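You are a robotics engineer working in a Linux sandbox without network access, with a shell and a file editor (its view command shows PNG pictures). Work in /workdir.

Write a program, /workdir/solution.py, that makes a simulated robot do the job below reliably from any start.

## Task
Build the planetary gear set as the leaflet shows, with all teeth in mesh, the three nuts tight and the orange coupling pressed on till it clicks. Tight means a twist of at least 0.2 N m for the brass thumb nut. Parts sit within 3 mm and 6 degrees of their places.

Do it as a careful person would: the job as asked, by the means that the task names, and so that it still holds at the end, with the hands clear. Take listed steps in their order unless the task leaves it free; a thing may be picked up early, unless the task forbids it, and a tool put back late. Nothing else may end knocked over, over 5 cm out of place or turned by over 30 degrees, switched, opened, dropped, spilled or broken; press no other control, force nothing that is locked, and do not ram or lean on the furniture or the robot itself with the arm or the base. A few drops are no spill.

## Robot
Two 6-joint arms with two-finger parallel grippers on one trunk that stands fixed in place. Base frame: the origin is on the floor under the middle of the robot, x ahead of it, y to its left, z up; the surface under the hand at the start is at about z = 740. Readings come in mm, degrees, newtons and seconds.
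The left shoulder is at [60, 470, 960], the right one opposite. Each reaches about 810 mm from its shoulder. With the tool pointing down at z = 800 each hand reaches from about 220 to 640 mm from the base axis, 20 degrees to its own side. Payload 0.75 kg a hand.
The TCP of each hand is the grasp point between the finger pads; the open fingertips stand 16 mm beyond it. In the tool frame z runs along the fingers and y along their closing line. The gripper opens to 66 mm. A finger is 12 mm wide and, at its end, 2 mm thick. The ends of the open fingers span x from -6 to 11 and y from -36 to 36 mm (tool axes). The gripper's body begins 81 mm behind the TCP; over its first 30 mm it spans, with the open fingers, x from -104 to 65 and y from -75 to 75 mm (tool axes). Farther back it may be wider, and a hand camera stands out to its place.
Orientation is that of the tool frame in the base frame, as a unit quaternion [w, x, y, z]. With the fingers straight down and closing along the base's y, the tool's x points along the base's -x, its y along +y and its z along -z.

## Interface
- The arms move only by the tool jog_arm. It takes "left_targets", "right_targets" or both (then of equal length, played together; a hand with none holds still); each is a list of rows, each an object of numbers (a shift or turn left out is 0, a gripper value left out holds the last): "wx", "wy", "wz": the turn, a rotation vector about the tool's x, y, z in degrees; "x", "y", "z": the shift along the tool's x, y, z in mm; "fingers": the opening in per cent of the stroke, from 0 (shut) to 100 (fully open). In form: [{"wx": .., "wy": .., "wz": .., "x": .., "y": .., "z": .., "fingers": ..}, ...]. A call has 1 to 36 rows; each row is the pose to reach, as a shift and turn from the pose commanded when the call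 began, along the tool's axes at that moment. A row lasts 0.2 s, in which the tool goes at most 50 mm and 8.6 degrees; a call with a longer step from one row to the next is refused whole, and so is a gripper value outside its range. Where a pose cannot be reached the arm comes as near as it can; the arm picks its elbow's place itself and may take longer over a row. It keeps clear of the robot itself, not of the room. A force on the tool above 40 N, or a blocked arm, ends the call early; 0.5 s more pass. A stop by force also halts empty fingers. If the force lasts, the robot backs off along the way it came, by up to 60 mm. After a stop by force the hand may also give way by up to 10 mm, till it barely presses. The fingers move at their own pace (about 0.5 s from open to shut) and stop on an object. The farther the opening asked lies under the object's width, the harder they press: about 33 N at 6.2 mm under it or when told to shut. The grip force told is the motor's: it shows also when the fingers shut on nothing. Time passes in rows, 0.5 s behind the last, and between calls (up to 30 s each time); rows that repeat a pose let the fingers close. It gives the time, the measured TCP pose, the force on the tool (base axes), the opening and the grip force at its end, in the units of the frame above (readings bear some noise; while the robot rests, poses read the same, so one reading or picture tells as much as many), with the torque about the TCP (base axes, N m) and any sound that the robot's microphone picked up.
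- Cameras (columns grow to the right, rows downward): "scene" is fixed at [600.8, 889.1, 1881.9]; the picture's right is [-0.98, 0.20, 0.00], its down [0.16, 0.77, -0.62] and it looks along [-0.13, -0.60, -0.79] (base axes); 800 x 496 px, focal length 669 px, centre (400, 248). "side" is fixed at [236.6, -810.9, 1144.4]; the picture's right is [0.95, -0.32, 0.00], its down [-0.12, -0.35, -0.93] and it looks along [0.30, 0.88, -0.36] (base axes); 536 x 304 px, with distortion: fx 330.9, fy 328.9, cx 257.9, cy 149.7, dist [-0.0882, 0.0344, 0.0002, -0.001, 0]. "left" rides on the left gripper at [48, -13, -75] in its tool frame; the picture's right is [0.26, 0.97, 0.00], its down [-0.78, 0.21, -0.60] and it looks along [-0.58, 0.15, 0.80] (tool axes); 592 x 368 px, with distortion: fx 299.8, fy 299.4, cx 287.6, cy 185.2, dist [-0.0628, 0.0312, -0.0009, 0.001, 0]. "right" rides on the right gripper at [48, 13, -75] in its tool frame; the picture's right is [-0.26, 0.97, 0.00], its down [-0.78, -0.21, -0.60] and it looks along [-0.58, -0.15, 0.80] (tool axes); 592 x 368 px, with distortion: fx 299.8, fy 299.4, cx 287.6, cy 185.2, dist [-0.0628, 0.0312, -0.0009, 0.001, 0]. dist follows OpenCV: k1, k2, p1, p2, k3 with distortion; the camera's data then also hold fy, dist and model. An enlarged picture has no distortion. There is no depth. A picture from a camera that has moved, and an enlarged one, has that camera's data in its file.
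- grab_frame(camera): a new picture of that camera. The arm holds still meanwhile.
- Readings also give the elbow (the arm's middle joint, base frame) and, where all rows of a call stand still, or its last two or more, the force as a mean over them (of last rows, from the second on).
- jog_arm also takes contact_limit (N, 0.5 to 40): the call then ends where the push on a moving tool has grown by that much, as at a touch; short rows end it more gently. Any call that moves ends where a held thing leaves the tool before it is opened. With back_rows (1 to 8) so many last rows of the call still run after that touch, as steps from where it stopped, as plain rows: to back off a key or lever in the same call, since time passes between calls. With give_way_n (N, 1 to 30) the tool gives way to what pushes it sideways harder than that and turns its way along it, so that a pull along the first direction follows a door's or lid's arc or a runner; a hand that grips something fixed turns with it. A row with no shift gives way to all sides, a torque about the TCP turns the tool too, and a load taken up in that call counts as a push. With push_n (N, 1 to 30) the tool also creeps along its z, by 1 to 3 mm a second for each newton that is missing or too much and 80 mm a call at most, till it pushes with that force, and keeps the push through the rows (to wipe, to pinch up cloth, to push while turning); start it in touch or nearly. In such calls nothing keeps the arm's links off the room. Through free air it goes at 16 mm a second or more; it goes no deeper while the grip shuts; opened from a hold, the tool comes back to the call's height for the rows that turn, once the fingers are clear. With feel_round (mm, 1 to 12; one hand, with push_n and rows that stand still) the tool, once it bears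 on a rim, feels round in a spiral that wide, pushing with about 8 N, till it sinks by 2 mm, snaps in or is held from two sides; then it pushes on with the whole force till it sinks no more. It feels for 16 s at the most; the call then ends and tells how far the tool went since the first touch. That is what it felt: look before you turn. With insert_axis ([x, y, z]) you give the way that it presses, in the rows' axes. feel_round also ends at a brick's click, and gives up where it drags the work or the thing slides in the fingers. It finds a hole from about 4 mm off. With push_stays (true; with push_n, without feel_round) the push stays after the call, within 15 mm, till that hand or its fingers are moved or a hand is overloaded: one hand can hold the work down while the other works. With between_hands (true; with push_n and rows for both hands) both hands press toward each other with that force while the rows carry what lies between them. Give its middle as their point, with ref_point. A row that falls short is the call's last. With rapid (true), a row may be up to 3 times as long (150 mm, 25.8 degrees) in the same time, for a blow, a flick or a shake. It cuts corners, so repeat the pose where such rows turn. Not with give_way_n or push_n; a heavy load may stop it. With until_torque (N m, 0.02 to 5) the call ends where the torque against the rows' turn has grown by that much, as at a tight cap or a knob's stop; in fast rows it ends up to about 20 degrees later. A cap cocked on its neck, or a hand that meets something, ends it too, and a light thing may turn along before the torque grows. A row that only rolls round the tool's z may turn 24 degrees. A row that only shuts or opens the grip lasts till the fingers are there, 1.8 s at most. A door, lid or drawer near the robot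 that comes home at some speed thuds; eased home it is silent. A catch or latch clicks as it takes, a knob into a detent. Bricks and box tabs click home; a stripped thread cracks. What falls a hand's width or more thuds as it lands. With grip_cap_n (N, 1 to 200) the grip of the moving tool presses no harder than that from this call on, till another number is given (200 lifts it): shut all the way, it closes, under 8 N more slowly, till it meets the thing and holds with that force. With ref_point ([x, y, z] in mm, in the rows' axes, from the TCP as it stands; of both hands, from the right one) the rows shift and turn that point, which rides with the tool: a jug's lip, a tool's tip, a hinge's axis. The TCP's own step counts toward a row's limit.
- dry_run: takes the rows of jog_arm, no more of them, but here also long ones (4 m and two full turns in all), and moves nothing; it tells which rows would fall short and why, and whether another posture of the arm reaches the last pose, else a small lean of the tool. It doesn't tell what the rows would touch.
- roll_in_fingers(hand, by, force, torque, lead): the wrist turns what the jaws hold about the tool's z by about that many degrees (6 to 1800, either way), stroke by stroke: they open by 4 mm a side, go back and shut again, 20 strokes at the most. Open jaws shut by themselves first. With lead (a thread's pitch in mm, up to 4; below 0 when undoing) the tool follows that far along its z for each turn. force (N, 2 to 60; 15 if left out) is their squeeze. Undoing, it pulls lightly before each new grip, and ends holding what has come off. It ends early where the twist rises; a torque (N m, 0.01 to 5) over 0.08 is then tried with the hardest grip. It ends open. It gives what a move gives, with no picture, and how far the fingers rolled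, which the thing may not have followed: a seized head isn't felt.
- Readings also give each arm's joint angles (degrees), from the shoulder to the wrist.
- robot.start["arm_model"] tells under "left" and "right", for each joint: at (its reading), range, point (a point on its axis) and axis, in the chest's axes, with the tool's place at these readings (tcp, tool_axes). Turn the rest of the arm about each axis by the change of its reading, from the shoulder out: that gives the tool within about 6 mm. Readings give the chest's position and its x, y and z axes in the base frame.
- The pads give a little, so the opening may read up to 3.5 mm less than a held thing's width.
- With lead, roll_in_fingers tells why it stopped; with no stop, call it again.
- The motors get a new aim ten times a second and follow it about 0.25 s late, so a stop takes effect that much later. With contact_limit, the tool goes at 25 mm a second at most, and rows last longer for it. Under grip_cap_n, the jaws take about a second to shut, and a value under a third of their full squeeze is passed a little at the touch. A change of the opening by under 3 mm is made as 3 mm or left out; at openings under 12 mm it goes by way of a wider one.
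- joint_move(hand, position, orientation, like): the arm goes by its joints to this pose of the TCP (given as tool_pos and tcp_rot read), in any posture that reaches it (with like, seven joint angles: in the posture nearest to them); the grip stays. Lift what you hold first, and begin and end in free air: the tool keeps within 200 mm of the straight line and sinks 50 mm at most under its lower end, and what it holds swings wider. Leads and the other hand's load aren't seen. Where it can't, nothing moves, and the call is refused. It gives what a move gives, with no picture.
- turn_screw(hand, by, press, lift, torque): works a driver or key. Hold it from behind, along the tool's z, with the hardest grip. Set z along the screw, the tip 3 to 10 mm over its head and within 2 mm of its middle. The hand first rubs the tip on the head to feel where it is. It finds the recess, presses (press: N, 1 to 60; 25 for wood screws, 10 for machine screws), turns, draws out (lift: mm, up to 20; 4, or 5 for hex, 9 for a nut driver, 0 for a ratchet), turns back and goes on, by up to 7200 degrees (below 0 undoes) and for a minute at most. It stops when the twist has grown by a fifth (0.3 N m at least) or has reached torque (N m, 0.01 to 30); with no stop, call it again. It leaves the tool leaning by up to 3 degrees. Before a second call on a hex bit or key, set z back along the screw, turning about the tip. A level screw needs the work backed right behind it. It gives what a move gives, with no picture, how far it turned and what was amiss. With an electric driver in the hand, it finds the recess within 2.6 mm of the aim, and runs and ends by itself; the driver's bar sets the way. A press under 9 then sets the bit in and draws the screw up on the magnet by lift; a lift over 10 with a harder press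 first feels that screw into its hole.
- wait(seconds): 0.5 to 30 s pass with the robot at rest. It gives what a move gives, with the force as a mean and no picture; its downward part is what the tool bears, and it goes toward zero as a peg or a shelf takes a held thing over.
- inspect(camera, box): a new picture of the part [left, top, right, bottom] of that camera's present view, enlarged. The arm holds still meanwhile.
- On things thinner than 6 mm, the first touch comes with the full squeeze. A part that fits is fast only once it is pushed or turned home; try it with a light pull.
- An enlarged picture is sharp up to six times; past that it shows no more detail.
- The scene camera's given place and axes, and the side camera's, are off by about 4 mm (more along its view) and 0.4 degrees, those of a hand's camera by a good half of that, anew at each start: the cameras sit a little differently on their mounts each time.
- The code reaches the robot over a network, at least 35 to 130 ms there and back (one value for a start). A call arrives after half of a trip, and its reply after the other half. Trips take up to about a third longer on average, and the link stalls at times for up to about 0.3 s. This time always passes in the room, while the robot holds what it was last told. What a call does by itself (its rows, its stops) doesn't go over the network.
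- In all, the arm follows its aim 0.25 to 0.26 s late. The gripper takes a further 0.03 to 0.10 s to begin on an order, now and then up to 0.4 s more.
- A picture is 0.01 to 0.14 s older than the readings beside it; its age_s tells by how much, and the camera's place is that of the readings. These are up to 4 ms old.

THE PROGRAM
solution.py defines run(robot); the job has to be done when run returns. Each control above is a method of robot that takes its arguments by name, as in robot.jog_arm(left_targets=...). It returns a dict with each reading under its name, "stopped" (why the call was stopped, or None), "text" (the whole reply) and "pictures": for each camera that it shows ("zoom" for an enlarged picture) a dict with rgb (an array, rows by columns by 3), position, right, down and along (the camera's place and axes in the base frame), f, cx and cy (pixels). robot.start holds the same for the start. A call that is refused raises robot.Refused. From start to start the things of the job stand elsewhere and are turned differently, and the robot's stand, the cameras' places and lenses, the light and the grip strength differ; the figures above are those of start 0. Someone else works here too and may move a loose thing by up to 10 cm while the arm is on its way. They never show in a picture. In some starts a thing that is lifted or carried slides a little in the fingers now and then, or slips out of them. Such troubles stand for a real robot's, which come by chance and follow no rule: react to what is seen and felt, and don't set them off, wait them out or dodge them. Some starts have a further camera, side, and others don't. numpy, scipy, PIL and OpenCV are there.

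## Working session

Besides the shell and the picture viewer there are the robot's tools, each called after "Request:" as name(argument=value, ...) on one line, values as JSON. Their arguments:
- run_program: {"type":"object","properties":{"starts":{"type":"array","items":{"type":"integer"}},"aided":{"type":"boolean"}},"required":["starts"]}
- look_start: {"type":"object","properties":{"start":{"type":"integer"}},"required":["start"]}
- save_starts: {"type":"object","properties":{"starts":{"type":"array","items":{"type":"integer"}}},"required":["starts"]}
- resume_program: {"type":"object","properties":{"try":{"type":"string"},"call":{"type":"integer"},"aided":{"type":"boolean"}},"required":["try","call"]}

Start 0 reads:
t: 0.0
left_tool_pos: [329.5, 125.7, 1028.4]
left_tcp_rot: [-0.004, 0.002, 1.0, 0.006]
left_wrist_force: [0.8, 0.0, 0.6]
left_torque: [-0.03, -0.01, -0.01]
left_gripper_width: 65.9
left_grip_force: 0.0
left_joint angles: [51.9, 16.1, 0.0, 74.7, 0.1, 90.2, 51.7]
left_elbow: [147.0, 360.1, 1231.9]
right_tool_pos: [355.5, -219.1, 1071.6]
right_tcp_rot: [-0.005, -0.001, 1.0, -0.005]
right_wrist_force: [-0.2, 0.1, -0.3]
right_torque: [0.0, 0.0, 0.0]
right_gripper_width: 65.9
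right_grip_force: 0.1
right_joint angles: [40.4, 6.2, 0.0, 80.1, 0.0, 94.6, 40.2]
right_elbow: [129.9, -410.9, 1252.0]
chest position: [0.0, -0.1, 959.9]
chest axes: [[1.0, -0.0002, 0.0], [0.0002, 1.0, 0.0], [0.0, 0.0, 1.0]]
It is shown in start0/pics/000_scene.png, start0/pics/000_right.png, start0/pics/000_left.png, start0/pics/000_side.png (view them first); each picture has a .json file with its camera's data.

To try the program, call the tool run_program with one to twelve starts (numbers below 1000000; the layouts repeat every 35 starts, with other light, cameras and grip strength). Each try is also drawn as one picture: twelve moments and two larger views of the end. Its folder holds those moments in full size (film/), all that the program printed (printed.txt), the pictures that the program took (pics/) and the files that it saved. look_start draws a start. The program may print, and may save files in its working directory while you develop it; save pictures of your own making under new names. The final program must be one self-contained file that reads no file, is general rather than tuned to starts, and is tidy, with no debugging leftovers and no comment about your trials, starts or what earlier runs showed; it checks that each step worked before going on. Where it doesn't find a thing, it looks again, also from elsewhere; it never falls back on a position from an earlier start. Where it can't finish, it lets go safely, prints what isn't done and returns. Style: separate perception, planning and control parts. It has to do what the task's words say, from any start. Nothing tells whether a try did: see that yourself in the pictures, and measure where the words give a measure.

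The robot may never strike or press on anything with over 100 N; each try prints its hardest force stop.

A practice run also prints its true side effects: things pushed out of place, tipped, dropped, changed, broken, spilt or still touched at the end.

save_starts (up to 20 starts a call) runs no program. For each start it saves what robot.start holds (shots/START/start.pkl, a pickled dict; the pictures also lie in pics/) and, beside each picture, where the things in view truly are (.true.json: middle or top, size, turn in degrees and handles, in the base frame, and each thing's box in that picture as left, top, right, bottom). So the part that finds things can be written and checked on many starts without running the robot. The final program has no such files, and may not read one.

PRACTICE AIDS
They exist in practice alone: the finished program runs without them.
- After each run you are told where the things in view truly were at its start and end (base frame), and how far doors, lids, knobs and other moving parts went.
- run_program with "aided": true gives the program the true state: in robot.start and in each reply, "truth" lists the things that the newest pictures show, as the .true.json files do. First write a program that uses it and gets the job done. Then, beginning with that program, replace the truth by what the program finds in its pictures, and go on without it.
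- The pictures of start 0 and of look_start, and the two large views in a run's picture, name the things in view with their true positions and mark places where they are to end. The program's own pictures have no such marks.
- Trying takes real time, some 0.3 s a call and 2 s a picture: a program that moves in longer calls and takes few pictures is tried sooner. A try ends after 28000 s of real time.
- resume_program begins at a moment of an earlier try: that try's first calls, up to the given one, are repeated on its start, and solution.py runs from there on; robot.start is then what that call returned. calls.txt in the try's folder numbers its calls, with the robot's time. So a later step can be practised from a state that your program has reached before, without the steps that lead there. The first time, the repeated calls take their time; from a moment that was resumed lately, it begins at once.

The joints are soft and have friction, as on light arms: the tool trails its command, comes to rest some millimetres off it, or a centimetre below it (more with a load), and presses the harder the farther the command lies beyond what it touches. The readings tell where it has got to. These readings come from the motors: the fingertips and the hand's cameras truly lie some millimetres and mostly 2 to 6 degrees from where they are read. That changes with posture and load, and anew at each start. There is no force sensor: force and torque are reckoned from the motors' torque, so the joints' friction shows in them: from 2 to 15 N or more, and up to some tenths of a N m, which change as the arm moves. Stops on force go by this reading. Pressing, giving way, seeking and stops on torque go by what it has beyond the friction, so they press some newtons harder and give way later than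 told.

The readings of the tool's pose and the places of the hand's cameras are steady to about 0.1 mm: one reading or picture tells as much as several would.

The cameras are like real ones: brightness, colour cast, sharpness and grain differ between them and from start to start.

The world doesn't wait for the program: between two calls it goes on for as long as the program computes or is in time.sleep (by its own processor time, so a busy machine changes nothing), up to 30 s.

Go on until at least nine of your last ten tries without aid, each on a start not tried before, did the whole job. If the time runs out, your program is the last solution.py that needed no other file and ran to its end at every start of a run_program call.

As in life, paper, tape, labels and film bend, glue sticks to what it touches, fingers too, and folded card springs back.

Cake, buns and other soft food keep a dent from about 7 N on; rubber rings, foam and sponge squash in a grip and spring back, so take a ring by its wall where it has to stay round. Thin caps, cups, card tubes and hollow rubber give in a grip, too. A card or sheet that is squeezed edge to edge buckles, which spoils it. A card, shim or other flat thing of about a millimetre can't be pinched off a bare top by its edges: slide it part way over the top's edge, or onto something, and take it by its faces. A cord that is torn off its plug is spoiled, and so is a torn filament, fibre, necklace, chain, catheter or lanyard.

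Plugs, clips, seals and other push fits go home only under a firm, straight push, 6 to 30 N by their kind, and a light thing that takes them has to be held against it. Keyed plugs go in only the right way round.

```bash
cd /workdir; ls -laR . | head -100; nproc; free -g; python3 -c "import cv2, numpy, scipy, sys; print(cv2.__version__, numpy.__version__, scipy.__version__, sys.version)"
```

```text
.:
total 16
drwxr-xr-x  4 agent agent 4096 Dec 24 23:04 .
drwxr-xr-x 22 root  root  4096 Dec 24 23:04 ..
drwxr-xr-x  2 agent agent 4096 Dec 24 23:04 pics
drwxr-xr-x  3 agent agent 4096 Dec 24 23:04 start0

./pics:
total 8
drwxr-xr-x 2 agent agent 4096 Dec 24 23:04 .
drwxr-xr-x 4 agent agent 4096 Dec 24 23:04 ..

./start0:
total 12
drwxr-xr-x 3 agent agent 4096 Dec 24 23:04 .
drwxr-xr-x 4 agent agent 4096 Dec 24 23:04 ..
drwxr-xr-x 2 agent agent 4096 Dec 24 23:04 pics

./start0/pics:
total 1592
drwxr-xr-x 2 agent agent   4096 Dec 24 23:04 .
drwxr-xr-x 3 agent agent   4096 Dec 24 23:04 ..
-rw-r--r-- 1 agent agent    271 Jan  1  1970 000_left.json
-rw-r--r-- 1 agent agent 362270 Jan  1  1970 000_left.png
-rw-r--r-- 1 agent agent    277 Jan  1  1970 000_right.json
-rw-r--r-- 1 agent agent 303676 Jan  1  1970 000_right.png
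-rw-r--r-- 1 agent agent    193 Jan  1  1970 000_scene.json
-rw-r--r-- 1 agent agent 637716 Jan  1  1970 000_scene.png
-rw-r--r-- 1 agent agent    273 Jan  1  1970 000_side.json
-rw-r--r-- 1 agent agent 292736 Jan  1  1970 000_side.png
2
               total        used        free      shared  buff/cache   available
Mem:               3           0           3           0           0           3
Swap:              0           0           0
4.12.0 2.3.5 1.16.1 3.13.15 (main, Aug  5 2026, 12:25:43) [GCC 15.3.0]
```

View /workdir/start0/pics/000_scene.png

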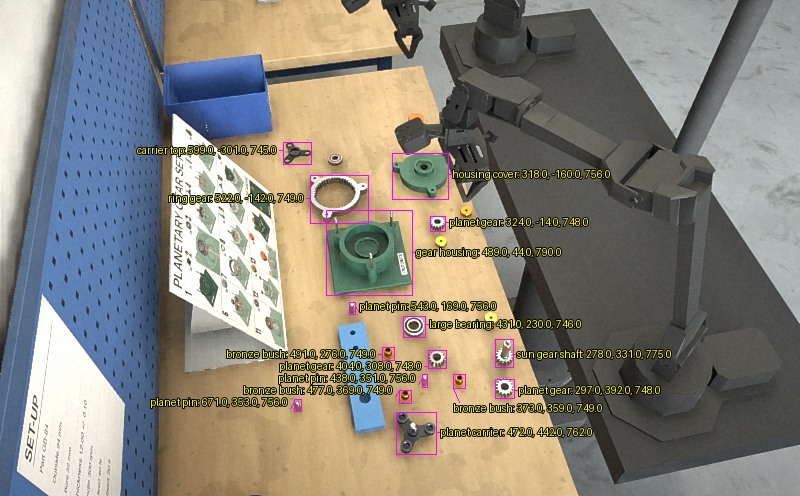

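View /workdir/start0/pics/000_right.png

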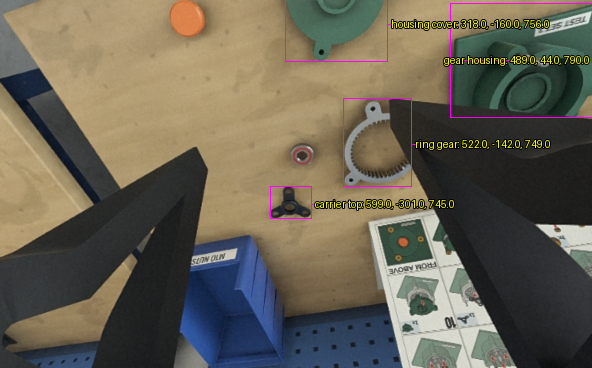

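View /workdir/start0/pics/000_left.png

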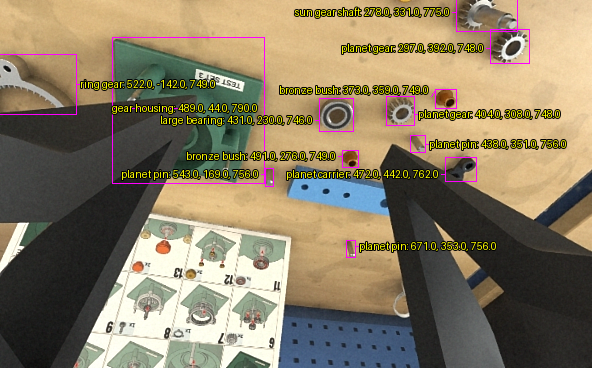

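View /workdir/start0/pics/000_side.png

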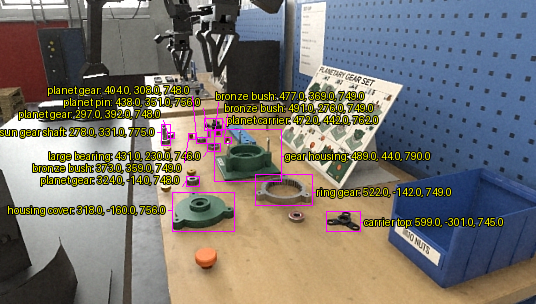

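Request:
save_starts(starts=[0,1,2,3,4,5,6,7,8,9,10,11,12,13,14,15,16,17,18,19])

```text
shots/0: start.pkl, pics/000_scene.true.json, pics/000_right.true.json, pics/000_left.true.json, pics/000_side.true.json
shots/1: start.pkl, pics/000_scene.true.json, pics/000_right.true.json, pics/000_left.true.json, pics/000_side.true.json
shots/2: start.pkl, pics/000_scene.true.json, pics/000_right.true.json, pics/000_left.true.json, pics/000_side.true.json
shots/3: start.pkl, pics/000_scene.true.json, pics/000_right.true.json, pics/000_left.true.json, pics/000_side.true.json
shots/4: start.pkl, pics/000_scene.true.json, pics/000_right.true.json, pics/000_left.true.json, pics/000_side.true.json
shots/5: start.pkl, pics/000_scene.true.json, pics/000_right.true.json, pics/000_left.true.json, pics/000_side.true.json
shots/6: start.pkl, pics/000_scene.true.json, pics/000_right.true.json, pics/000_left.true.json, pics/000_side.true.json
shots/7: start.pkl, pics/000_scene.true.json, pics/000_right.true.json, pics/000_left.true.json, pics/000_side.true.json
shots/8: start.pkl, pics/000_scene.true.json, pics/000_right.true.json, pics/000_left.true.json, pics/000_side.true.json
shots/9: start.pkl, pics/000_scene.true.json, pics/000_right.true.json, pics/000_left.true.json, pics/000_side.true.json
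shots/10: start.pkl, pics/000_scene.true.json, pics/000_right.true.json, pics/000_left.true.json, pics/000_side.true.json
shots/11: start.pkl, pics/000_scene.true.json, pics/000_right.true.json, pics/000_left.true.json, pics/000_side.true.json
shots/12: start.pkl, pics/000_scene.true.json, pics/000_right.true.json, pics/000_left.true.json, pics/000_side.true.json
shots/13: start.pkl, pics/000_scene.true.json, pics/000_right.true.json, pics/000_left.true.json, pics/000_side.true.json
shots/14: start.pkl, pics/000_scene.true.json, pics/000_right.true.json, pics/000_left.true.json, pics/000_side.true.json
shots/15: start.pkl, pics/000_scene.true.json, pics/000_right.true.json, pics/000_left.true.json, pics/000_side.true.json
shots/16: start.pkl, pics/000_scene.true.json, pics/000_right.true.json, pics/000_left.true.json, pics/000_side.true.json
shots/17: start.pkl, pics/000_scene.true.json, pics/000_right.true.json, pics/000_left.true.json, pics/000_side.true.json
shots/18: start.pkl, pics/000_scene.true.json, pics/000_right.true.json, pics/000_left.true.json, pics/000_side.true.json
shots/19: start.pkl, pics/000_scene.true.json, pics/000_right.true.json, pics/000_left.true.json, pics/000_side.true.json
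```

```bash
cd /workdir; cat start0/pics/*.json; ls -R shots | head -40
```

```text
{"position": [282.5, 112.2, 1103.1], "right": [-0.2541, 0.967, 0.0134], "down": [0.7814, 0.1972, 0.5921], "along": [0.57, 0.1608, -0.8058], "f": 299.8, "cx": 287.6, "cy": 185.2, "fy": 299.4, "dist": [-0.0628, 0.0312, -0.0009, 0.001, 0], "model": "radial", "age_s": 0.035}{"position": [308.7, -205.7, 1147.5], "right": [0.2528, 0.9674, -0.0127], "down": [0.7826, -0.1968, 0.5906], "along": [0.5689, -0.1593, -0.8068], "f": 299.8, "cx": 287.6, "cy": 185.2, "fy": 299.4, "dist": [-0.0628, 0.0312, -0.0009, 0.001, 0], "model": "radial", "age_s": 0.021}{"position": [600.8, 889.1, 1881.9], "right": [-0.9789, 0.2046, 0.0], "down": [0.161, 0.7704, -0.6168], "along": [-0.1262, -0.6038, -0.7871], "f": 668.7, "cx": 400.0, "cy": 248.0, "age_s": 0.1}{"position": [236.6, -810.9, 1144.4], "right": [0.9483, -0.3175, 0.0], "down": [-0.1159, -0.3462, -0.931], "along": [0.2956, 0.8828, -0.365], "f": 330.9, "cx": 257.9, "cy": 149.7, "fy": 328.9, "dist": [-0.0882, 0.0344, 0.0002, -0.001, 0], "model": "radial", "age_s": 0.081}shots:
0
1
10
11
12
13
14
15
16
17
18
19
2
3
4
5
6
7
8
9

shots/0:
pics
start.pkl

shots/0/pics:
000_left.json
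000_left.png
000_left.true.json
000_right.json
000_right.png
000_right.true.json
000_scene.json
000_scene.png
000_scene.true.json
000_side.json
000_side.png
000_side.true.json
```

```bash
cd /workdir; cat shots/0/pics/000_scene.true.json; echo; cat shots/0/pics/000_right.true.json; echo; python3 -c "
import pickle
s=pickle.load(open('shots/0/start.pkl','rb'))
for k,v in s.items():
    if k=='pictures':
        for c,p in v.items(): print(c,{a:(b if a!='rgb' else b.shape) for a,b in p.items()})
    else: print(k, repr(v))
"
```

```text
{"time_s": 0.0, "things": [{"name": "gear housing", "centre": [489.0, 44.0, 790.0], "size": [168.0, 160.0, 101.0], "yaw": -92.0, "tilt": 0, "foot_top_z": [740.0, 841.0], "box": [326, 210, 412, 295]}, {"name": "large bearing", "centre": [431.0, 230.0, 746.0], "size": [42.0, 42.0, 12.0], "yaw": -111.0, "tilt": 0, "foot_top_z": [740.0, 752.0], "box": [403, 316, 425, 337]}, {"name": "planet carrier", "centre": [472.0, 442.0, 762.0], "size": [65.0, 72.0, 44.0], "yaw": 176.0, "tilt": 0, "foot_top_z": [740.0, 784.0], "box": [396, 412, 436, 454]}, {"name": "planet pin", "centre": [543.0, 169.0, 756.0], "size": [10.0, 10.0, 33.0], "yaw": -72.0, "tilt": 0, "foot_top_z": [740.0, 773.0], "box": [349, 302, 355, 314]}, {"name": "bronze bush", "centre": [491.0, 276.0, 749.0], "size": [22.0, 22.0, 17.0], "yaw": 170.0, "tilt": 0, "foot_top_z": [740.0, 757.0], "box": [382, 347, 394, 360]}, {"name": "planet gear", "centre": [297.0, 392.0, 748.0], "size": [33.0, 34.0, 15.0], "yaw": -13.0, "tilt": 0, "foot_top_z": [740.0, 755.0], "box": [495, 379, 514, 398]}, {"name": "planet pin", "centre": [671.0, 353.0, 756.0], "size": [10.0, 10.0, 33.0], "yaw": -100.0, "tilt": 0, "foot_top_z": [740.0, 773.0], "box": [294, 399, 301, 411]}, {"name": "bronze bush", "centre":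 [373.0, 359.0, 749.0], "size": [22.0, 22.0, 17.0], "yaw": -44.0, "tilt": 0, "foot_top_z": [740.0, 757.0], "box": [453, 374, 465, 388]}, {"name": "planet gear", "centre": [324.0, -14.0, 748.0], "size": [33.0, 34.0, 15.0], "yaw": -109.0, "tilt": 0, "foot_top_z": [740.0, 755.0], "box": [430, 216, 445, 231]}, {"name": "planet pin", "centre": [438.0, 351.0, 756.0], "size": [10.0, 10.0, 33.0], "yaw": 20.0, "tilt": 0, "foot_top_z": [740.0, 773.0], "box": [422, 374, 427, 387]}, {"name": "bronze bush", "centre": [477.0, 369.0, 749.0], "size": [22.0, 22.0, 17.0], "yaw": 54.0, "tilt": 0, "foot_top_z": [740.0, 757.0], "box": [399, 390, 411, 403]}, {"name": "planet gear", "centre": [404.0, 308.0, 748.0], "size": [33.0, 34.0, 15.0], "yaw": 176.0, "tilt": 0, "foot_top_z": [740.0, 755.0], "box": [428, 350, 446, 368]}, {"name": "ring gear", "centre": [522.0, -142.0, 749.0], "size": [132.0, 134.0, 18.0], "yaw": 6.0, "tilt": 0, "foot_top_z": [740.0, 758.0], "box": [310, 175, 368, 223]}, {"name": "sun gear shaft", "centre": [278.0, 331.0, 775.0], "size": [33.0, 34.0, 71.0], "yaw": 134.0, "tilt": 0, "foot_top_z": [740.0, 811.0], "box": [495, 339, 513, 367]}, {"name": "carrier top", "centre": [599.0, -301.0, 745.0], "size": [64.0, 71.0, 10.0], "yaw": 168.0, "tilt": 0, "foot_top_z": [740.0, 749.0], "box": [283, 142, 311, 164]}, {"name": "housing cover", "centre": [318.0, -160.0, 756.0], "size": [132.0, 134.0, 32.0], "yaw": -86.0, "tilt": 0, "foot_top_z": [740.0, 772.0], "box": [392, 153, 448, 199]}]}
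{"time_s": 0.0, "things": [{"name": "gear housing", "centre": [489.0, 44.0, 790.0], "size": [168.0, 160.0, 101.0], "yaw": -92.0, "tilt": 0, "foot_top_z": [740.0, 841.0], "box": [450, 3, 596, 117]}, {"name": "large bearing", "centre": [431.0, 230.0, 746.0], "size": [42.0, 42.0, 12.0], "yaw": -111.0, "tilt": 0, "foot_top_z": [740.0, 752.0]}, {"name": "planet carrier", "centre": [472.0, 442.0, 762.0], "size": [65.0, 72.0, 44.0], "yaw": 176.0, "tilt": 0, "foot_top_z": [740.0, 784.0]}, {"name": "planet pin", "centre": [543.0, 169.0, 756.0], "size": [10.0, 10.0, 33.0], "yaw": -72.0, "tilt": 0, "foot_top_z": [740.0, 773.0]}, {"name": "bronze bush", "centre": [491.0, 276.0, 749.0], "size": [22.0, 22.0, 17.0], "yaw": 170.0, "tilt": 0, "foot_top_z": [740.0, 757.0]}, {"name": "planet gear", "centre": [297.0, 392.0, 748.0], "size": [33.0, 34.0, 15.0], "yaw": -13.0, "tilt": 0, "foot_top_z": [740.0, 755.0]}, {"name": "planet pin", "centre": [671.0, 353.0, 756.0], "size": [10.0, 10.0, 33.0], "yaw": -100.0, "tilt": 0, "foot_top_z": [740.0, 773.0]}, {"name": "bronze bush", "centre": [373.0, 359.0, 749.0], "size": [22.0, 22.0, 17.0], "yaw": -44.0, "tilt": 0, "foot_top_z": [740.0, 757.0]}, {"name": "planet gear", "centre": [324.0, -14.0, 748.0], "size": [33.0, 34.0, 15.0], "yaw": -109.0, "tilt": 0, "foot_top_z": [740.0, 755.0]}, {"name": "planet pin", "centre": [438.0, 351.0, 756.0], "size": [10.0, 10.0, 33.0], "yaw": 20.0, "tilt": 0, "foot_top_z": [740.0, 773.0]}, {"name": "bronze bush", "centre": [477.0, 369.0, 749.0], "size": [22.0, 22.0, 17.0], "yaw": 54.0, "tilt": 0, "foot_top_z": [740.0, 757.0]}, {"name": "planet gear", "centre": [404.0, 308.0, 748.0], "size": [33.0, 34.0, 15.0], "yaw": 176.0, "tilt": 0, "foot_top_z": [740.0, 755.0]}, {"name": "ring gear", "centre": [522.0, -142.0, 749.0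], "size": [132.0, 134.0, 18.0], "yaw": 6.0, "tilt": 0, "foot_top_z": [740.0, 758.0], "box": [343, 98, 411, 186]}, {"name": "sun gear shaft", "centre": [278.0, 331.0, 775.0], "size": [33.0, 34.0, 71.0], "yaw": 134.0, "tilt": 0, "foot_top_z": [740.0, 811.0]}, {"name": "carrier top", "centre": [599.0, -301.0, 745.0], "size": [64.0, 71.0, 10.0], "yaw": 168.0, "tilt": 0, "foot_top_z": [740.0, 749.0], "box": [270, 186, 311, 218]}, {"name": "housing cover", "centre": [318.0, -160.0, 756.0], "size": [132.0, 134.0, 32.0], "yaw": -86.0, "tilt": 0, "foot_top_z": [740.0, 772.0], "box": [285, -9, 387, 61]}]}
stopped None
text 't: 0.0\nleft_tool_pos: [329.5, 125.7, 1028.4]\nleft_tcp_rot: [-0.004, 0.002, 1.0, 0.006]\nleft_wrist_force: [0.8, 0.0, 0.6]\nleft_torque: [-0.03, -0.01, -0.01]\nleft_gripper_width: 65.9\nleft_grip_force: 0.0\nleft_joint angles: [51.9, 16.1, 0.0, 74.7, 0.1, 90.2, 51.7]\nleft_elbow: [147.0, 360.1, 1231.9]\nright_tool_pos: [355.5, -219.1, 1071.6]\nright_tcp_rot: [-0.005, -0.001, 1.0, -0.005]\nright_wrist_force: [-0.2, 0.1, -0.3]\nright_torque: [0.0, 0.0, 0.0]\nright_gripper_width: 65.9\nright_grip_force: 0.1\nright_joint angles: [40.4, 6.2, 0.0, 80.1, 0.0, 94.6, 40.2]\nright_elbow: [129.9, -410.9, 1252.0]\nchest position: [0.0, -0.1, 959.9]\nchest axes: [[1.0, -0.0002, 0.0], [0.0002, 1.0, 0.0], [0.0, 0.0, 1.0]]'
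t 0.0
left_tool_pos [329.5, 125.7, 1028.4]
left_tcp_rot [-0.004, 0.002, 1.0, 0.006]
left_wrist_force [0.8, 0.0, 0.6]
left_torque [-0.03, -0.01, -0.01]
left_gripper_width 65.9
left_grip_force 0.0
left_joint angles [51.9, 16.1, 0.0, 74.7, 0.1, 90.2, 51.7]
left_elbow [147.0, 360.1, 1231.9]
right_tool_pos [355.5, -219.1, 1071.6]
right_tcp_rot [-0.005, -0.001, 1.0, -0.005]
right_wrist_force [-0.2, 0.1, -0.3]
right_torque [0.0, 0.0, 0.0]
right_gripper_width 65.9
right_grip_force 0.1
right_joint angles [40.4, 6.2, 0.0, 80.1, 0.0, 94.6, 40.2]
right_elbow [129.9, -410.9, 1252.0]
chest position [0.0, -0.1, 959.9]
chest axes [[1.0, -0.0002, 0.0], [0.0002, 1.0, 0.0], [0.0, 0.0, 1.0]]
scene {'position': array([ 600.8,  889.1, 1881.9]), 'right': array([-0.9789,  0.2046,  0.    ]), 'down': array([ 0.161 ,  0.7704, -0.6168]), 'along': array([-0.1262, -0.6038, -0.7871]), 'f': 668.7, 'cx': 400.0, 'cy': 248.0, 'age_s': 0.1, 'rgb': (496, 800, 3)}
right {'position': array([ 308.7, -205.7, 1147.5]), 'right': array([ 0.2528,  0.9674, -0.0127]), 'down': array([ 0.7826, -0.1968,  0.5906]), 'along': array([ 0.5689, -0.1593, -0.8068]), 'f': 299.8, 'cx': 287.6, 'cy': 185.2, 'fy': 299.4, 'dist': array([-0.0628,  0.0312, -0.0009,  0.001 ,  0.    ]), 'model': 'radial', 'age_s': 0.021, 'rgb': (368, 592, 3)}
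left {'position': array([ 282.5,  112.2, 1103.1]), 'right': array([-0.2541,  0.967 ,  0.0134]), 'down': array([0.7814, 0.1972, 0.5921]), 'along': array([ 0.57  ,  0.1608, -0.8058]), 'f': 299.8, 'cx': 287.6, 'cy': 185.2, 'fy': 299.4, 'dist': array([-0.0628,  0.0312, -0.0009,  0.001 ,  0.    ]), 'model': 'radial', 'age_s': 0.035, 'rgb': (368, 592, 3)}
side {'position': array([ 236.6, -810.9, 1144.4]), 'right': array([ 0.9483, -0.3175,  0.    ]), 'down': array([-0.1159, -0.3462, -0.931 ]), 'along': array([ 0.2956,  0.8828, -0.365 ]), 'f': 330.9, 'cx': 257.9, 'cy': 149.7, 'fy': 328.9, 'dist': array([-0.0882,  0.0344,  0.0002, -0.001 ,  0.    ]), 'model': 'radial', 'age_s': 0.081, 'rgb': (304, 536, 3)}
arm_model {'left': {'at': [51.89, 16.05, 0.0, 74.66, 0.06, 90.18, 51.67], 'range': [[-175.0, 175.0], [-104.0, 70.0], [0.0, 0.0], [2.0, 178.0], [-175.0, 175.0], [-105.0, 126.0], [-175.0, 175.0]], 'point': [[60.0, 470.0, -48.0], [60.0, 470.0, 0.0], [60.0, 470.0, 0.0], [146.5, 359.7, 271.8], [269.9, 202.3, 269.4], [331.6, 123.7, 268.1], [330.6, 124.9, 163.4]], 'axis': [[0.0, 0.0, -1.0], [0.7868, 0.6172, 0.0], [0.0, 0.0, 0.0], [0.7868, 0.6172, 0.0], [-0.6171, 0.7868, 0.0124], [0.7868, 0.6172, -0.001], [0.0103, -0.0115, 0.9999]], 'slides': [False, False, False, False, False, False, False], 'tcp': [329.7, 126.0, 68.4], 'tool_axes': [[-1.0, 0.003, 0.0095], [0.0031, 0.9999, 0.0115], [-0.0095, 0.0115, -0.9999]]}, 'right': {'at': [40.35, 6.16, 0.0, 80.09, -0.02, 94.64, 40.18], 'range': [[-175.0, 175.0], [-104.0, 70.0], [0.0, 0.0], [2.0, 178.0], [-175.0, 175.0], [-105.0, 126.0], [-175.0, 175.0]], 'point': [[60.0, -470.0, -48.1], [60.0, -470.0, 0.0], [60.0, -470.0, 0.0], [129.7, -410.8, 291.9], [281.8, -281.6, 304.9], [357.8, -217.0, 311.5], [356.6, -218.1, 206.7]], 'axis': [[0.0, 0.0, 1.0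], [-0.6475, 0.7621, 0.0], [0.0, 0.0, 0.0], [-0.6475, 0.7621, 0.0], [0.7604, 0.6461, 0.0653], [-0.6475, 0.7621, -0.0004], [-0.0117, -0.0104, -0.9999]], 'slides': [False, False, False, False, False, False, False], 'tcp': [355.5, -219.1, 111.7], 'tool_axes': [[-0.9999, -0.0021, 0.0109], [-0.0023, 0.9999, -0.0104], [-0.0109, -0.0104, -0.9999]]}}
```

Request:
save_starts(starts=[20,21,22,23,24,25,26,27,28,29,30,31,32,33,34])

```text
shots/20: start.pkl, pics/000_scene.true.json, pics/000_right.true.json, pics/000_left.true.json, pics/000_side.true.json
shots/21: start.pkl, pics/000_scene.true.json, pics/000_right.true.json, pics/000_left.true.json, pics/000_side.true.json
shots/22: start.pkl, pics/000_scene.true.json, pics/000_right.true.json, pics/000_left.true.json, pics/000_side.true.json
shots/23: start.pkl, pics/000_scene.true.json, pics/000_right.true.json, pics/000_left.true.json, pics/000_side.true.json
shots/24: start.pkl, pics/000_scene.true.json, pics/000_right.true.json, pics/000_left.true.json, pics/000_side.true.json
shots/25: start.pkl, pics/000_scene.true.json, pics/000_right.true.json, pics/000_left.true.json, pics/000_side.true.json
shots/26: start.pkl, pics/000_scene.true.json, pics/000_right.true.json, pics/000_left.true.json, pics/000_side.true.json
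shots/27: start.pkl, pics/000_scene.true.json, pics/000_right.true.json, pics/000_left.true.json, pics/000_side.true.json
shots/28: start.pkl, pics/000_scene.true.json, pics/000_right.true.json, pics/000_left.true.json, pics/000_side.true.json
shots/29: start.pkl, pics/000_scene.true.json, pics/000_right.true.json, pics/000_left.true.json, pics/000_side.true.json
shots/30: start.pkl, pics/000_scene.true.json, pics/000_right.true.json, pics/000_left.true.json, pics/000_side.true.json
shots/31: start.pkl, pics/000_scene.true.json, pics/000_right.true.json, pics/000_left.true.json, pics/000_side.true.json
shots/32: start.pkl, pics/000_scene.true.json, pics/000_right.true.json, pics/000_left.true.json, pics/000_side.true.json
shots/33: start.pkl, pics/000_scene.true.json, pics/000_right.true.json, pics/000_left.true.json, pics/000_side.true.json
shots/34: start.pkl, pics/000_scene.true.json, pics/000_right.true.json, pics/000_left.true.json, pics/000_side.true.json
```

```bash
cd /workdir; mkdir -p dev v; cat > dev/montage.py <<'E'
import pickle, numpy as np, cv2, sys
ims=[]
for i in range(35):
    s=pickle.load(open(f'shots/{i}/start.pkl','rb'))
    p=s['pictures']
    print(i, list(p), p['scene']['position'], p['scene']['along'], p['scene']['f'], p['scene']['rgb'].shape, p['left']['f'], p['left']['rgb'].shape, p['left'].get('dist'), s['left_tool_pos'], s['right_tool_pos'], s['arm_model']['left']['point'][1], s['chest position'])
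    im=p['scene']['rgb'][:,:,::-1].copy()
    im=cv2.resize(im,(640,397))
    cv2.putText(im,str(i),(10,30),0,1,(0,0,255),2)
    ims.append(im)
ims.append(ims[0]*0)
for k in range(4):
    g=ims[k*9:k*9+9]
    cv2.imwrite(f'v/m{k}.png',np.vstack([np.hstack(g[r*3:r*3+3]) for r in range(3)]))
E
python3 dev/montage.py
```

```text
0 ['scene', 'right', 'left', 'side'] [ 600.8  889.1 1881.9] [-0.1262 -0.6038 -0.7871] 668.7 (496, 800, 3) 299.8 (368, 592, 3) [-0.0628  0.0312 -0.0009  0.001   0.    ] [329.5, 125.7, 1028.4] [355.5, -219.1, 1071.6] [60.0, 470.0, 0.0] [0.0, -0.1, 959.9]
1 ['scene', 'right', 'left', 'side'] [  -6.6  808.4 1942.9] [ 0.3579 -0.4516 -0.8173] 627.7 (496, 800, 3) 299.8 (368, 592, 3) [-0.0628  0.0312 -0.0009  0.001   0.    ] [301.2, 184.9, 1080.7] [281.4, -64.3, 1077.4] [60.0, 470.0, 0.0] [0.0, -0.1, 959.9]
2 ['scene', 'right', 'left', 'side'] [ 630.6 1153.3 1639.3] [-0.1756 -0.7779 -0.6033] 681.4 (496, 800, 3) 299.8 (368, 592, 3) [-0.0628  0.0312 -0.0009  0.001   0.    ] [367.2, 197.7, 992.7] [269.3, -104.1, 1068.1] [60.0, 470.0, 0.0] [0.1, 0.0, 960.0]
3 ['scene', 'right', 'left', 'side'] [ 249.   808.3 1507.2] [ 0.2928 -0.7076 -0.6431] 559.5 (496, 800, 3) 299.8 (368, 592, 3) [-0.0628  0.0312 -0.0009  0.001   0.    ] [340.3, 90.9, 984.4] [351.1, -226.1, 1074.3] [60.0, 470.0, 0.0] [-0.1, 0.1, 960.0]
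4 ['scene', 'right', 'left', 'side'] [ 103.4  719.4 1486.1] [ 0.4128 -0.6035 -0.6822] 515.6 (496, 800, 3) 299.8 (368, 592, 3) [-0.0628  0.0312 -0.0009  0.001   0.    ] [262.6, 122.1, 1077.3] [329.8, -124.6, 990.7] [60.0, 470.0, 0.0] [0.2, 0.1, 960.1]
5 ['scene', 'right', 'left', 'side'] [ 200.7 -802.7 1428. ] [ 0.3111  0.7176 -0.6231] 611.8 (496, 800, 3) 299.8 (368, 592, 3) [-0.0628  0.0312 -0.0009  0.001   0.    ] [272.9, 94.6, 1067.3] [316.2, -156.1, 1074.9] [60.0, 470.0, 0.0] [-0.1, -0.1, 959.9]
6 ['scene', 'right', 'left', 'side'] [  92.3 1029.1 1659.3] [ 0.2755 -0.7134 -0.6443] 681.4 (496, 800, 3) 299.8 (368, 592, 3) [-0.0628  0.0312 -0.0009  0.001   0.    ] [330.3, 125.7, 1029.6] [354.8, -220.0, 1053.7] [60.0, 470.0, 0.0] [-0.0, 0.1, 960.0]
7 ['scene', 'right', 'left', 'side'] [ 116.6 -393.5 1679.5] [ 0.3668  0.453  -0.8125] 654.1 (496, 800, 3) 299.8 (368, 592, 3) [-0.0628  0.0312 -0.0009  0.001   0.    ] [363.2, 205.5, 1016.4] [339.6, -93.7, 993.7] [60.0, 470.0, 0.0] [-0.1, 0.1, 960.0]
8 ['scene', 'right', 'left', 'side'] [ 725.9  681.9 1552.7] [-0.3174 -0.5832 -0.7477] 495.7 (496, 800, 3) 299.8 (368, 592, 3) [-0.0628  0.0312 -0.0009  0.001   0.    ] [382.7, 164.8, 983.7] [410.5, -248.5, 987.4] [60.0, 470.0, 0.0] [-0.0, -0.1, 960.0]
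9 ['scene', 'right', 'left', 'side'] [ 148.9  928.3 1552.4] [ 0.2873 -0.6278 -0.7234] 508.2 (496, 800, 3) 299.8 (368, 592, 3) [-0.0628  0.0312 -0.0009  0.001   0.    ] [387.7, 291.8, 1005.8] [347.4, -58.2, 963.1] [60.0, 470.0, 0.0] [-0.0, 0.0, 960.0]
10 ['scene', 'right', 'left', 'side'] [-203.9 1146.2 2117.3] [ 0.3246 -0.6059 -0.7263] 681.4 (496, 800, 3) 299.8 (368, 592, 3) [-0.0628  0.0312 -0.0009  0.001   0.    ] [281.6, 64.7, 1053.3] [321.7, -145.0, 1053.0] [60.0, 470.0, 0.0] [0.0, 0.2, 960.0]
11 ['scene', 'right', 'left', 'side'] [  63.2  996.9 1389.5] [ 0.2862 -0.7574 -0.5868] 558.5 (496, 800, 3) 299.8 (368, 592, 3) [-0.0628  0.0312 -0.0009  0.001   0.    ] [258.9, 129.3, 1085.7] [330.9, -122.2, 1016.9] [60.0, 470.0, 0.0] [0.2, 0.1, 959.9]
12 ['scene', 'right', 'left', 'side'] [-283.7 1071.9 1567.6] [ 0.4927 -0.6685 -0.5571] 681.4 (496, 800, 3) 299.8 (368, 592, 3) [-0.0628  0.0312 -0.0009  0.001   0.    ] [377.4, 273.0, 1048.1] [334.4, -111.9, 1045.0] [60.0, 470.0, 0.0] [0.0, 0.2, 960.0]
13 ['scene', 'right', 'left', 'side'] [  97.4  900.9 1431.7] [ 0.3266 -0.7033 -0.6314] 561.4 (496, 800, 3) 299.8 (368, 592, 3) [-0.0628  0.0312 -0.0009  0.001   0.    ] [358.5, 215.5, 1068.9] [276.2, -81.3, 1066.8] [60.0, 470.0, 0.0] [-0.2, 0.0, 960.0]
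14 ['scene', 'right', 'left', 'side'] [ 115.6  707.5 1653.9] [ 0.2235 -0.5484 -0.8058] 507.0 (496, 800, 3) 299.8 (368, 592, 3) [-0.0628  0.0312 -0.0009  0.001   0.    ] [322.8, 143.3, 1054.2] [339.7, -92.2, 1017.6] [60.0, 470.0, 0.0] [0.1, 0.1, 960.2]
15 ['scene', 'right', 'left', 'side'] [ 249.4  935.7 1458.4] [ 0.2702 -0.7094 -0.651 ] 524.7 (496, 800, 3) 299.8 (368, 592, 3) [-0.0628  0.0312 -0.0009  0.001   0.    ] [333.0, 116.3, 1027.5] [334.2, -111.0, 963.5] [60.0, 470.0, 0.0] [0.1, -0.0, 959.9]
16 ['scene', 'right', 'left', 'side'] [  -8.7 -517.6 1664.1] [ 0.4503  0.3826 -0.8068] 628.5 (496, 800, 3) 299.8 (368, 592, 3) [-0.0628  0.0312 -0.0009  0.001   0.    ] [348.3, 47.8, 963.0] [409.6, -322.2, 1021.5] [60.0, 470.0, 0.0] [0.1, 0.1, 959.9]
17 ['scene', 'right', 'left', 'side'] [ 227.6  641.7 1602.9] [ 0.201  -0.6269 -0.7527] 455.4 (496, 800, 3) 299.8 (368, 592, 3) [-0.0628  0.0312 -0.0009  0.001   0.    ] [344.3, 74.4, 987.7] [302.6, -182.9, 1081.8] [60.0, 470.0, 0.0] [-0.2, 0.0, 960.0]
18 ['scene', 'right', 'left', 'side'] [  72.3  995.9 2222.4] [ 0.2462 -0.5407 -0.8044] 681.4 (496, 800, 3) 299.8 (368, 592, 3) [-0.0628  0.0312 -0.0009  0.001   0.    ] [392.4, 136.9, 963.3] [332.8, -117.3, 1025.4] [60.0, 470.0, 0.0] [-0.1, 0.0, 960.0]
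19 ['scene', 'right', 'left', 'side'] [ 266.2  762.8 1563.5] [ 0.162 -0.627 -0.762] 503.1 (496, 800, 3) 299.8 (368, 592, 3) [-0.0628  0.0312 -0.0009  0.001   0.    ] [323.9, 141.2, 1038.6] [376.8, -178.4, 1001.3] [60.0, 470.0, 0.0] [-0.1, -0.2, 960.0]
20 ['scene', 'right', 'left', 'side'] [ 201.9 1251.8 1582.2] [ 0.1884 -0.7868 -0.5877] 681.4 (496, 800, 3) 299.8 (368, 592, 3) [-0.0628  0.0312 -0.0009  0.001   0.    ] [339.9, 242.8, 1068.9] [348.9, -45.4, 961.2] [60.0, 470.0, 0.0] [-0.0, 0.1, 959.9]
21 ['scene', 'right', 'left', 'side'] [ 751.8  643.5 1661.1] [-0.2868 -0.5071 -0.8128] 581.5 (496, 800, 3) 299.8 (368, 592, 3) [-0.0628  0.0312 -0.0009  0.001   0.    ] [356.0, 218.1, 1038.5] [342.6, -79.8, 993.1] [60.0, 470.0, 0.0] [-0.0, -0.2, 960.1]
22 ['scene', 'right', 'left', 'side'] [-276.3 -695.9 1883.4] [ 0.4316  0.484  -0.7612] 681.4 (496, 800, 3) 299.8 (368, 592, 3) [-0.0628  0.0312 -0.0009  0.001   0.    ] [275.3, 87.6, 1065.9] [347.5, -231.7, 1029.9] [60.0, 470.0, 0.0] [0.1, -0.1, 960.0]
23 ['scene', 'right', 'left', 'side'] [ 249.7  773.7 1377.7] [ 0.1852 -0.7662 -0.6154] 552.6 (496, 800, 3) 299.8 (368, 592, 3) [-0.0628  0.0312 -0.0009  0.001   0.    ] [285.4, 40.9, 1042.4] [460.3, -322.2, 993.6] [60.0, 470.0, 0.0] [0.2, 0.2, 960.0]
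24 ['scene', 'right', 'left', 'side'] [ -38.7 1128.5 1614.5] [ 0.3645 -0.7333 -0.5739] 681.4 (496, 800, 3) 299.8 (368, 592, 3) [-0.0628  0.0312 -0.0009  0.001   0.    ] [360.8, 209.6, 1005.7] [389.7, -146.1, 962.9] [60.0, 470.0, 0.0] [0.1, 0.1, 960.0]
25 ['scene', 'right', 'left', 'side'] [ 684.8  614.  1557.6] [-0.2489 -0.606  -0.7555] 513.8 (496, 800, 3) 299.8 (368, 592, 3) [-0.0628  0.0312 -0.0009  0.001   0.    ] [282.2, 60.8, 1050.0] [413.8, -263.0, 992.3] [60.0, 470.0, 0.0] [0.1, 0.0, 959.9]
26 ['scene', 'right', 'left', 'side'] [  -7.4 -639.4 1904.8] [ 0.3721  0.4019 -0.8367] 681.4 (496, 800, 3) 299.8 (368, 592, 3) [-0.0628  0.0312 -0.0009  0.001   0.    ] [350.3, 32.6, 961.3] [371.9, -353.4, 1013.6] [60.0, 470.0, 0.0] [-0.1, 0.0, 960.0]
27 ['scene', 'right', 'left', 'side'] [ -40.1 -646.2 1985.2] [ 0.3753  0.408  -0.8323] 681.4 (496, 800, 3) 299.8 (368, 592, 3) [-0.0628  0.0312 -0.0009  0.001   0.    ] [341.2, 88.2, 1020.4] [369.9, -192.5, 990.4] [60.0, 470.0, 0.0] [0.1, 0.2, 960.2]
28 ['scene', 'right', 'left', 'side'] [ 761.7  679.6 1444.8] [-0.3782 -0.6306 -0.6778] 490.1 (496, 800, 3) 299.8 (368, 592, 3) [-0.0628  0.0312 -0.0009  0.001   0.    ] [327.7, 130.0, 1005.2] [367.4, -196.7, 1012.3] [60.0, 470.0, 0.0] [0.3, -0.0, 959.9]
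29 ['scene', 'right', 'left', 'side'] [   1.6  870.8 1391.7] [ 0.4711 -0.6728 -0.5704] 620.4 (496, 800, 3) 299.8 (368, 592, 3) [-0.0628  0.0312 -0.0009  0.001   0.    ] [305.5, 178.1, 1065.6] [346.7, -59.1, 962.5] [60.0, 470.0, 0.0] [-0.0, 0.1, 959.9]
30 ['scene', 'right', 'left', 'side'] [ 236.   752.7 1466.8] [ 0.1707 -0.7106 -0.6826] 522.0 (496, 800, 3) 299.8 (368, 592, 3) [-0.0628  0.0312 -0.0009  0.001   0.    ] [350.8, 25.9, 961.2] [408.3, -308.9, 1023.9] [60.0, 470.0, 0.0] [0.1, -0.0, 959.9]
31 ['scene', 'right', 'left', 'side'] [ 753.8 1087.2 1684.2] [-0.2297 -0.7342 -0.6389] 681.4 (496, 800, 3) 299.8 (368, 592, 3) [-0.0628  0.0312 -0.0009  0.001   0.    ] [345.1, 72.3, 1030.1] [385.5, -263.2, 1017.8] [60.0, 470.0, 0.0] [0.1, 0.1, 960.3]
32 ['scene', 'right', 'left', 'side'] [ 146.5  844.3 1407. ] [ 0.366  -0.7285 -0.5791] 605.8 (496, 800, 3) 299.8 (368, 592, 3) [-0.0628  0.0312 -0.0009  0.001   0.    ] [340.3, 92.4, 1026.6] [341.7, -240.2, 1017.5] [60.0, 470.0, 0.0] [0.2, -0.0, 959.9]
33 ['scene', 'right', 'left', 'side'] [-115.2 1236.1 1584.6] [ 0.3706 -0.7505 -0.5472] 681.4 (496, 800, 3) 299.8 (368, 592, 3) [-0.0628  0.0312 -0.0009  0.001   0.    ] [318.5, 153.4, 1046.0] [279.1, -74.7, 1080.4] [60.0, 470.0, 0.0] [0.0, -0.0, 960.0]
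34 ['scene', 'right', 'left', 'side'] [ 309.5  898.9 1421.7] [ 0.0802 -0.7678 -0.6357] 479.1 (496, 800, 3) 299.8 (368, 592, 3) [-0.0628  0.0312 -0.0009  0.001   0.    ] [360.7, 211.3, 1062.5] [317.7, -153.6, 1024.3] [60.0, 470.0, 0.0] [-0.0, 0.1, 960.1]
```

View /workdir/v/m0.png

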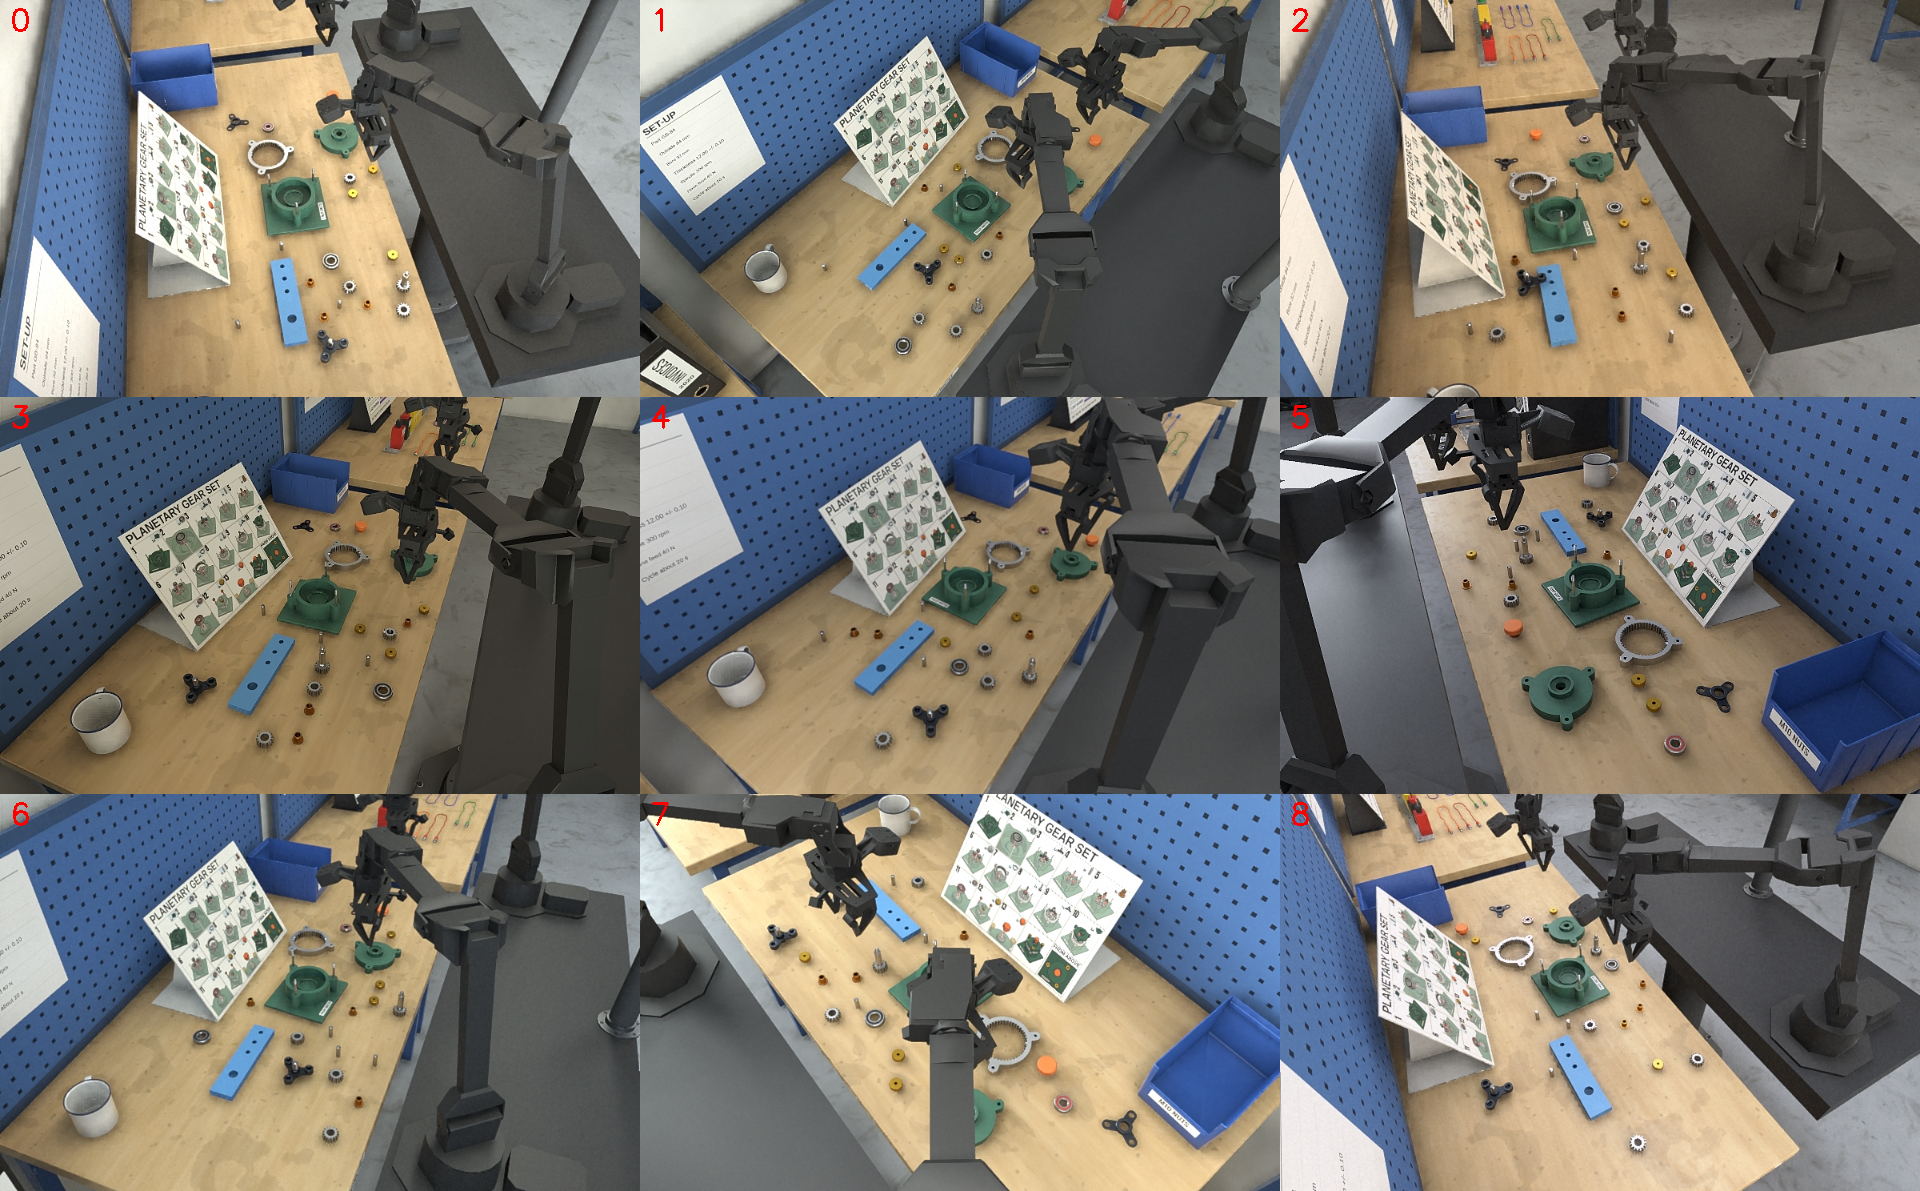

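```bash
cd /workdir; cat > dev/stats.py <<'E'
import json, collections, numpy as np
D=collections.defaultdict(list)
for i in range(35):
    T=json.load(open(f'shots/{i}/pics/000_scene.true.json'))['things']
    for t in T: D[t['name']].append(t['centre']+[t['yaw'],t['tilt']]+t['size'])
    if i<35: print(i,len(T),[ (t['centre'],t['yaw']) for t in T if t['name']=='gear housing'])
for k,v in D.items():
    v=np.array(v); print(k,len(v),v.min(0),v.max(0))
E
python3 dev/stats.py
cat > solution.py <<'E'
import numpy as np, cv2
def run(robot):
    import inspect
    print([m for m in dir(robot) if not m.startswith('_')])
    print(robot.start.get('truth'))
    r=robot.inspect(camera='scene', box=[220,40,420,270]); print(r['text'])
    print({k:v for k,v in r['pictures']['zoom'].items() if k!='rgb'}, r['pictures']['zoom']['rgb'].shape)
    for b in ([240,50,330,140],[300,50,390,140],[240,120,330,210],[300,120,390,210]):
        r=robot.inspect(camera='scene', box=b)
    r=robot.jog_arm(left_targets=[{'z':-5}]); print(r['text']); print(list(r), list(r['pictures']))
E
```

```text
0 16 [([489.0, 44.0, 790.0], -92.0)]
1 16 [([481.0, 157.0, 790.0], -93.0)]
2 16 [([502.0, 111.0, 790.0], -89.0)]
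3 16 [([573.0, 16.0, 790.0], 94.0)]
4 16 [([538.0, 54.0, 790.0], -179.0)]
5 16 [([516.0, -10.0, 790.0], -83.0)]
6 16 [([504.0, 49.0, 790.0], -94.0)]
7 16 [([503.0, 134.0, 790.0], 3.0)]
8 16 [([447.0, 3.0, 790.0], -88.0)]
9 16 [([505.0, 218.0, 790.0], 93.0)]
10 16 [([472.0, 23.0, 790.0], -86.0)]
11 16 [([485.0, 154.0, 790.0], -90.0)]
12 16 [([522.0, 156.0, 790.0], 19.0)]
13 16 [([506.0, 130.0, 790.0], 89.0)]
14 16 [([456.0, 91.0, 790.0], 83.0)]
15 16 [([538.0, 95.0, 790.0], -87.0)]
16 16 [([484.0, -35.0, 790.0], -84.0)]
17 16 [([486.0, -68.0, 790.0], -85.0)]
18 16 [([609.0, 64.0, 790.0], 144.0)]
19 16 [([486.0, 63.0, 790.0], -1.0)]
20 16 [([492.0, 167.0, 790.0], -87.0)]
21 16 [([445.0, 100.0, 790.0], -95.0)]
22 16 [([481.0, 50.0, 790.0], 1.0)]
23 16 [([484.0, 49.0, 790.0], -88.0)]
24 16 [([508.0, 100.0, 790.0], -18.0)]
25 16 [([476.0, -56.0, 790.0], -94.0)]
26 16 [([505.0, -49.0, 790.0], -91.0)]
27 16 [([531.0, -8.0, 790.0], -95.0)]
28 16 [([499.0, 10.0, 790.0], -90.0)]
29 16 [([514.0, 133.0, 790.0], 163.0)]
30 16 [([490.0, -14.0, 790.0], -91.0)]
31 16 [([518.0, 43.0, 790.0], -83.0)]
32 16 [([555.0, 8.0, 790.0], -90.0)]
33 16 [([492.0, 153.0, 790.0], -92.0)]
34 16 [([497.0, 108.0, 790.0], -87.0)]
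gear housing 35 [ 445.  -68.  790. -179.    0.  168.  160.  101.] [609. 218. 790. 163.   0. 168. 160. 101.]
large bearing 35 [ 283.  -51.  746. -174.    0.   42.   42.   12.] [732. 578. 746. 179.   0.  42.  42.  12.]
planet carrier 35 [ 305.  219.  762. -130.    0.   65.   72.   44.] [766. 601. 767. 180.  13.  65.  72.  44.]
planet pin 105 [ 258.  -55.  756. -179.    0.   10.   10.   33.] [731. 642. 760. 178.   0.  10.  10.  33.]
bronze bush 105 [ 258. -161.  749. -179.    0.   22.   22.   17.] [734. 580. 749. 172.   0.  22.  22.  17.]
planet gear 105 [ 252.  -39.  748. -178.    0.   33.   34.   15.] [679. 602. 748. 176.   0.  33.  34.  15.]
ring gear 35 [ 469. -495.  749. -168.    0.  132.  134.   18.] [653.  24. 749. 179.   0. 132. 134.  18.]
sun gear shaft 35 [ 266.  -81.  775. -178.    0.   33.   34.   71.] [608. 450. 775. 179.   0.  33.  34.  71.]
carrier top 35 [ 296. -532.  745. -163.    0.   64.   71.   10.] [ 753. -108.  745.  168.    0.   64.   71.   10.]
housing cover 35 [ 310. -310.  756. -162.    0.  132.  134.   32.] [479.  16. 756. 178.   0. 132. 134.  32.]
```

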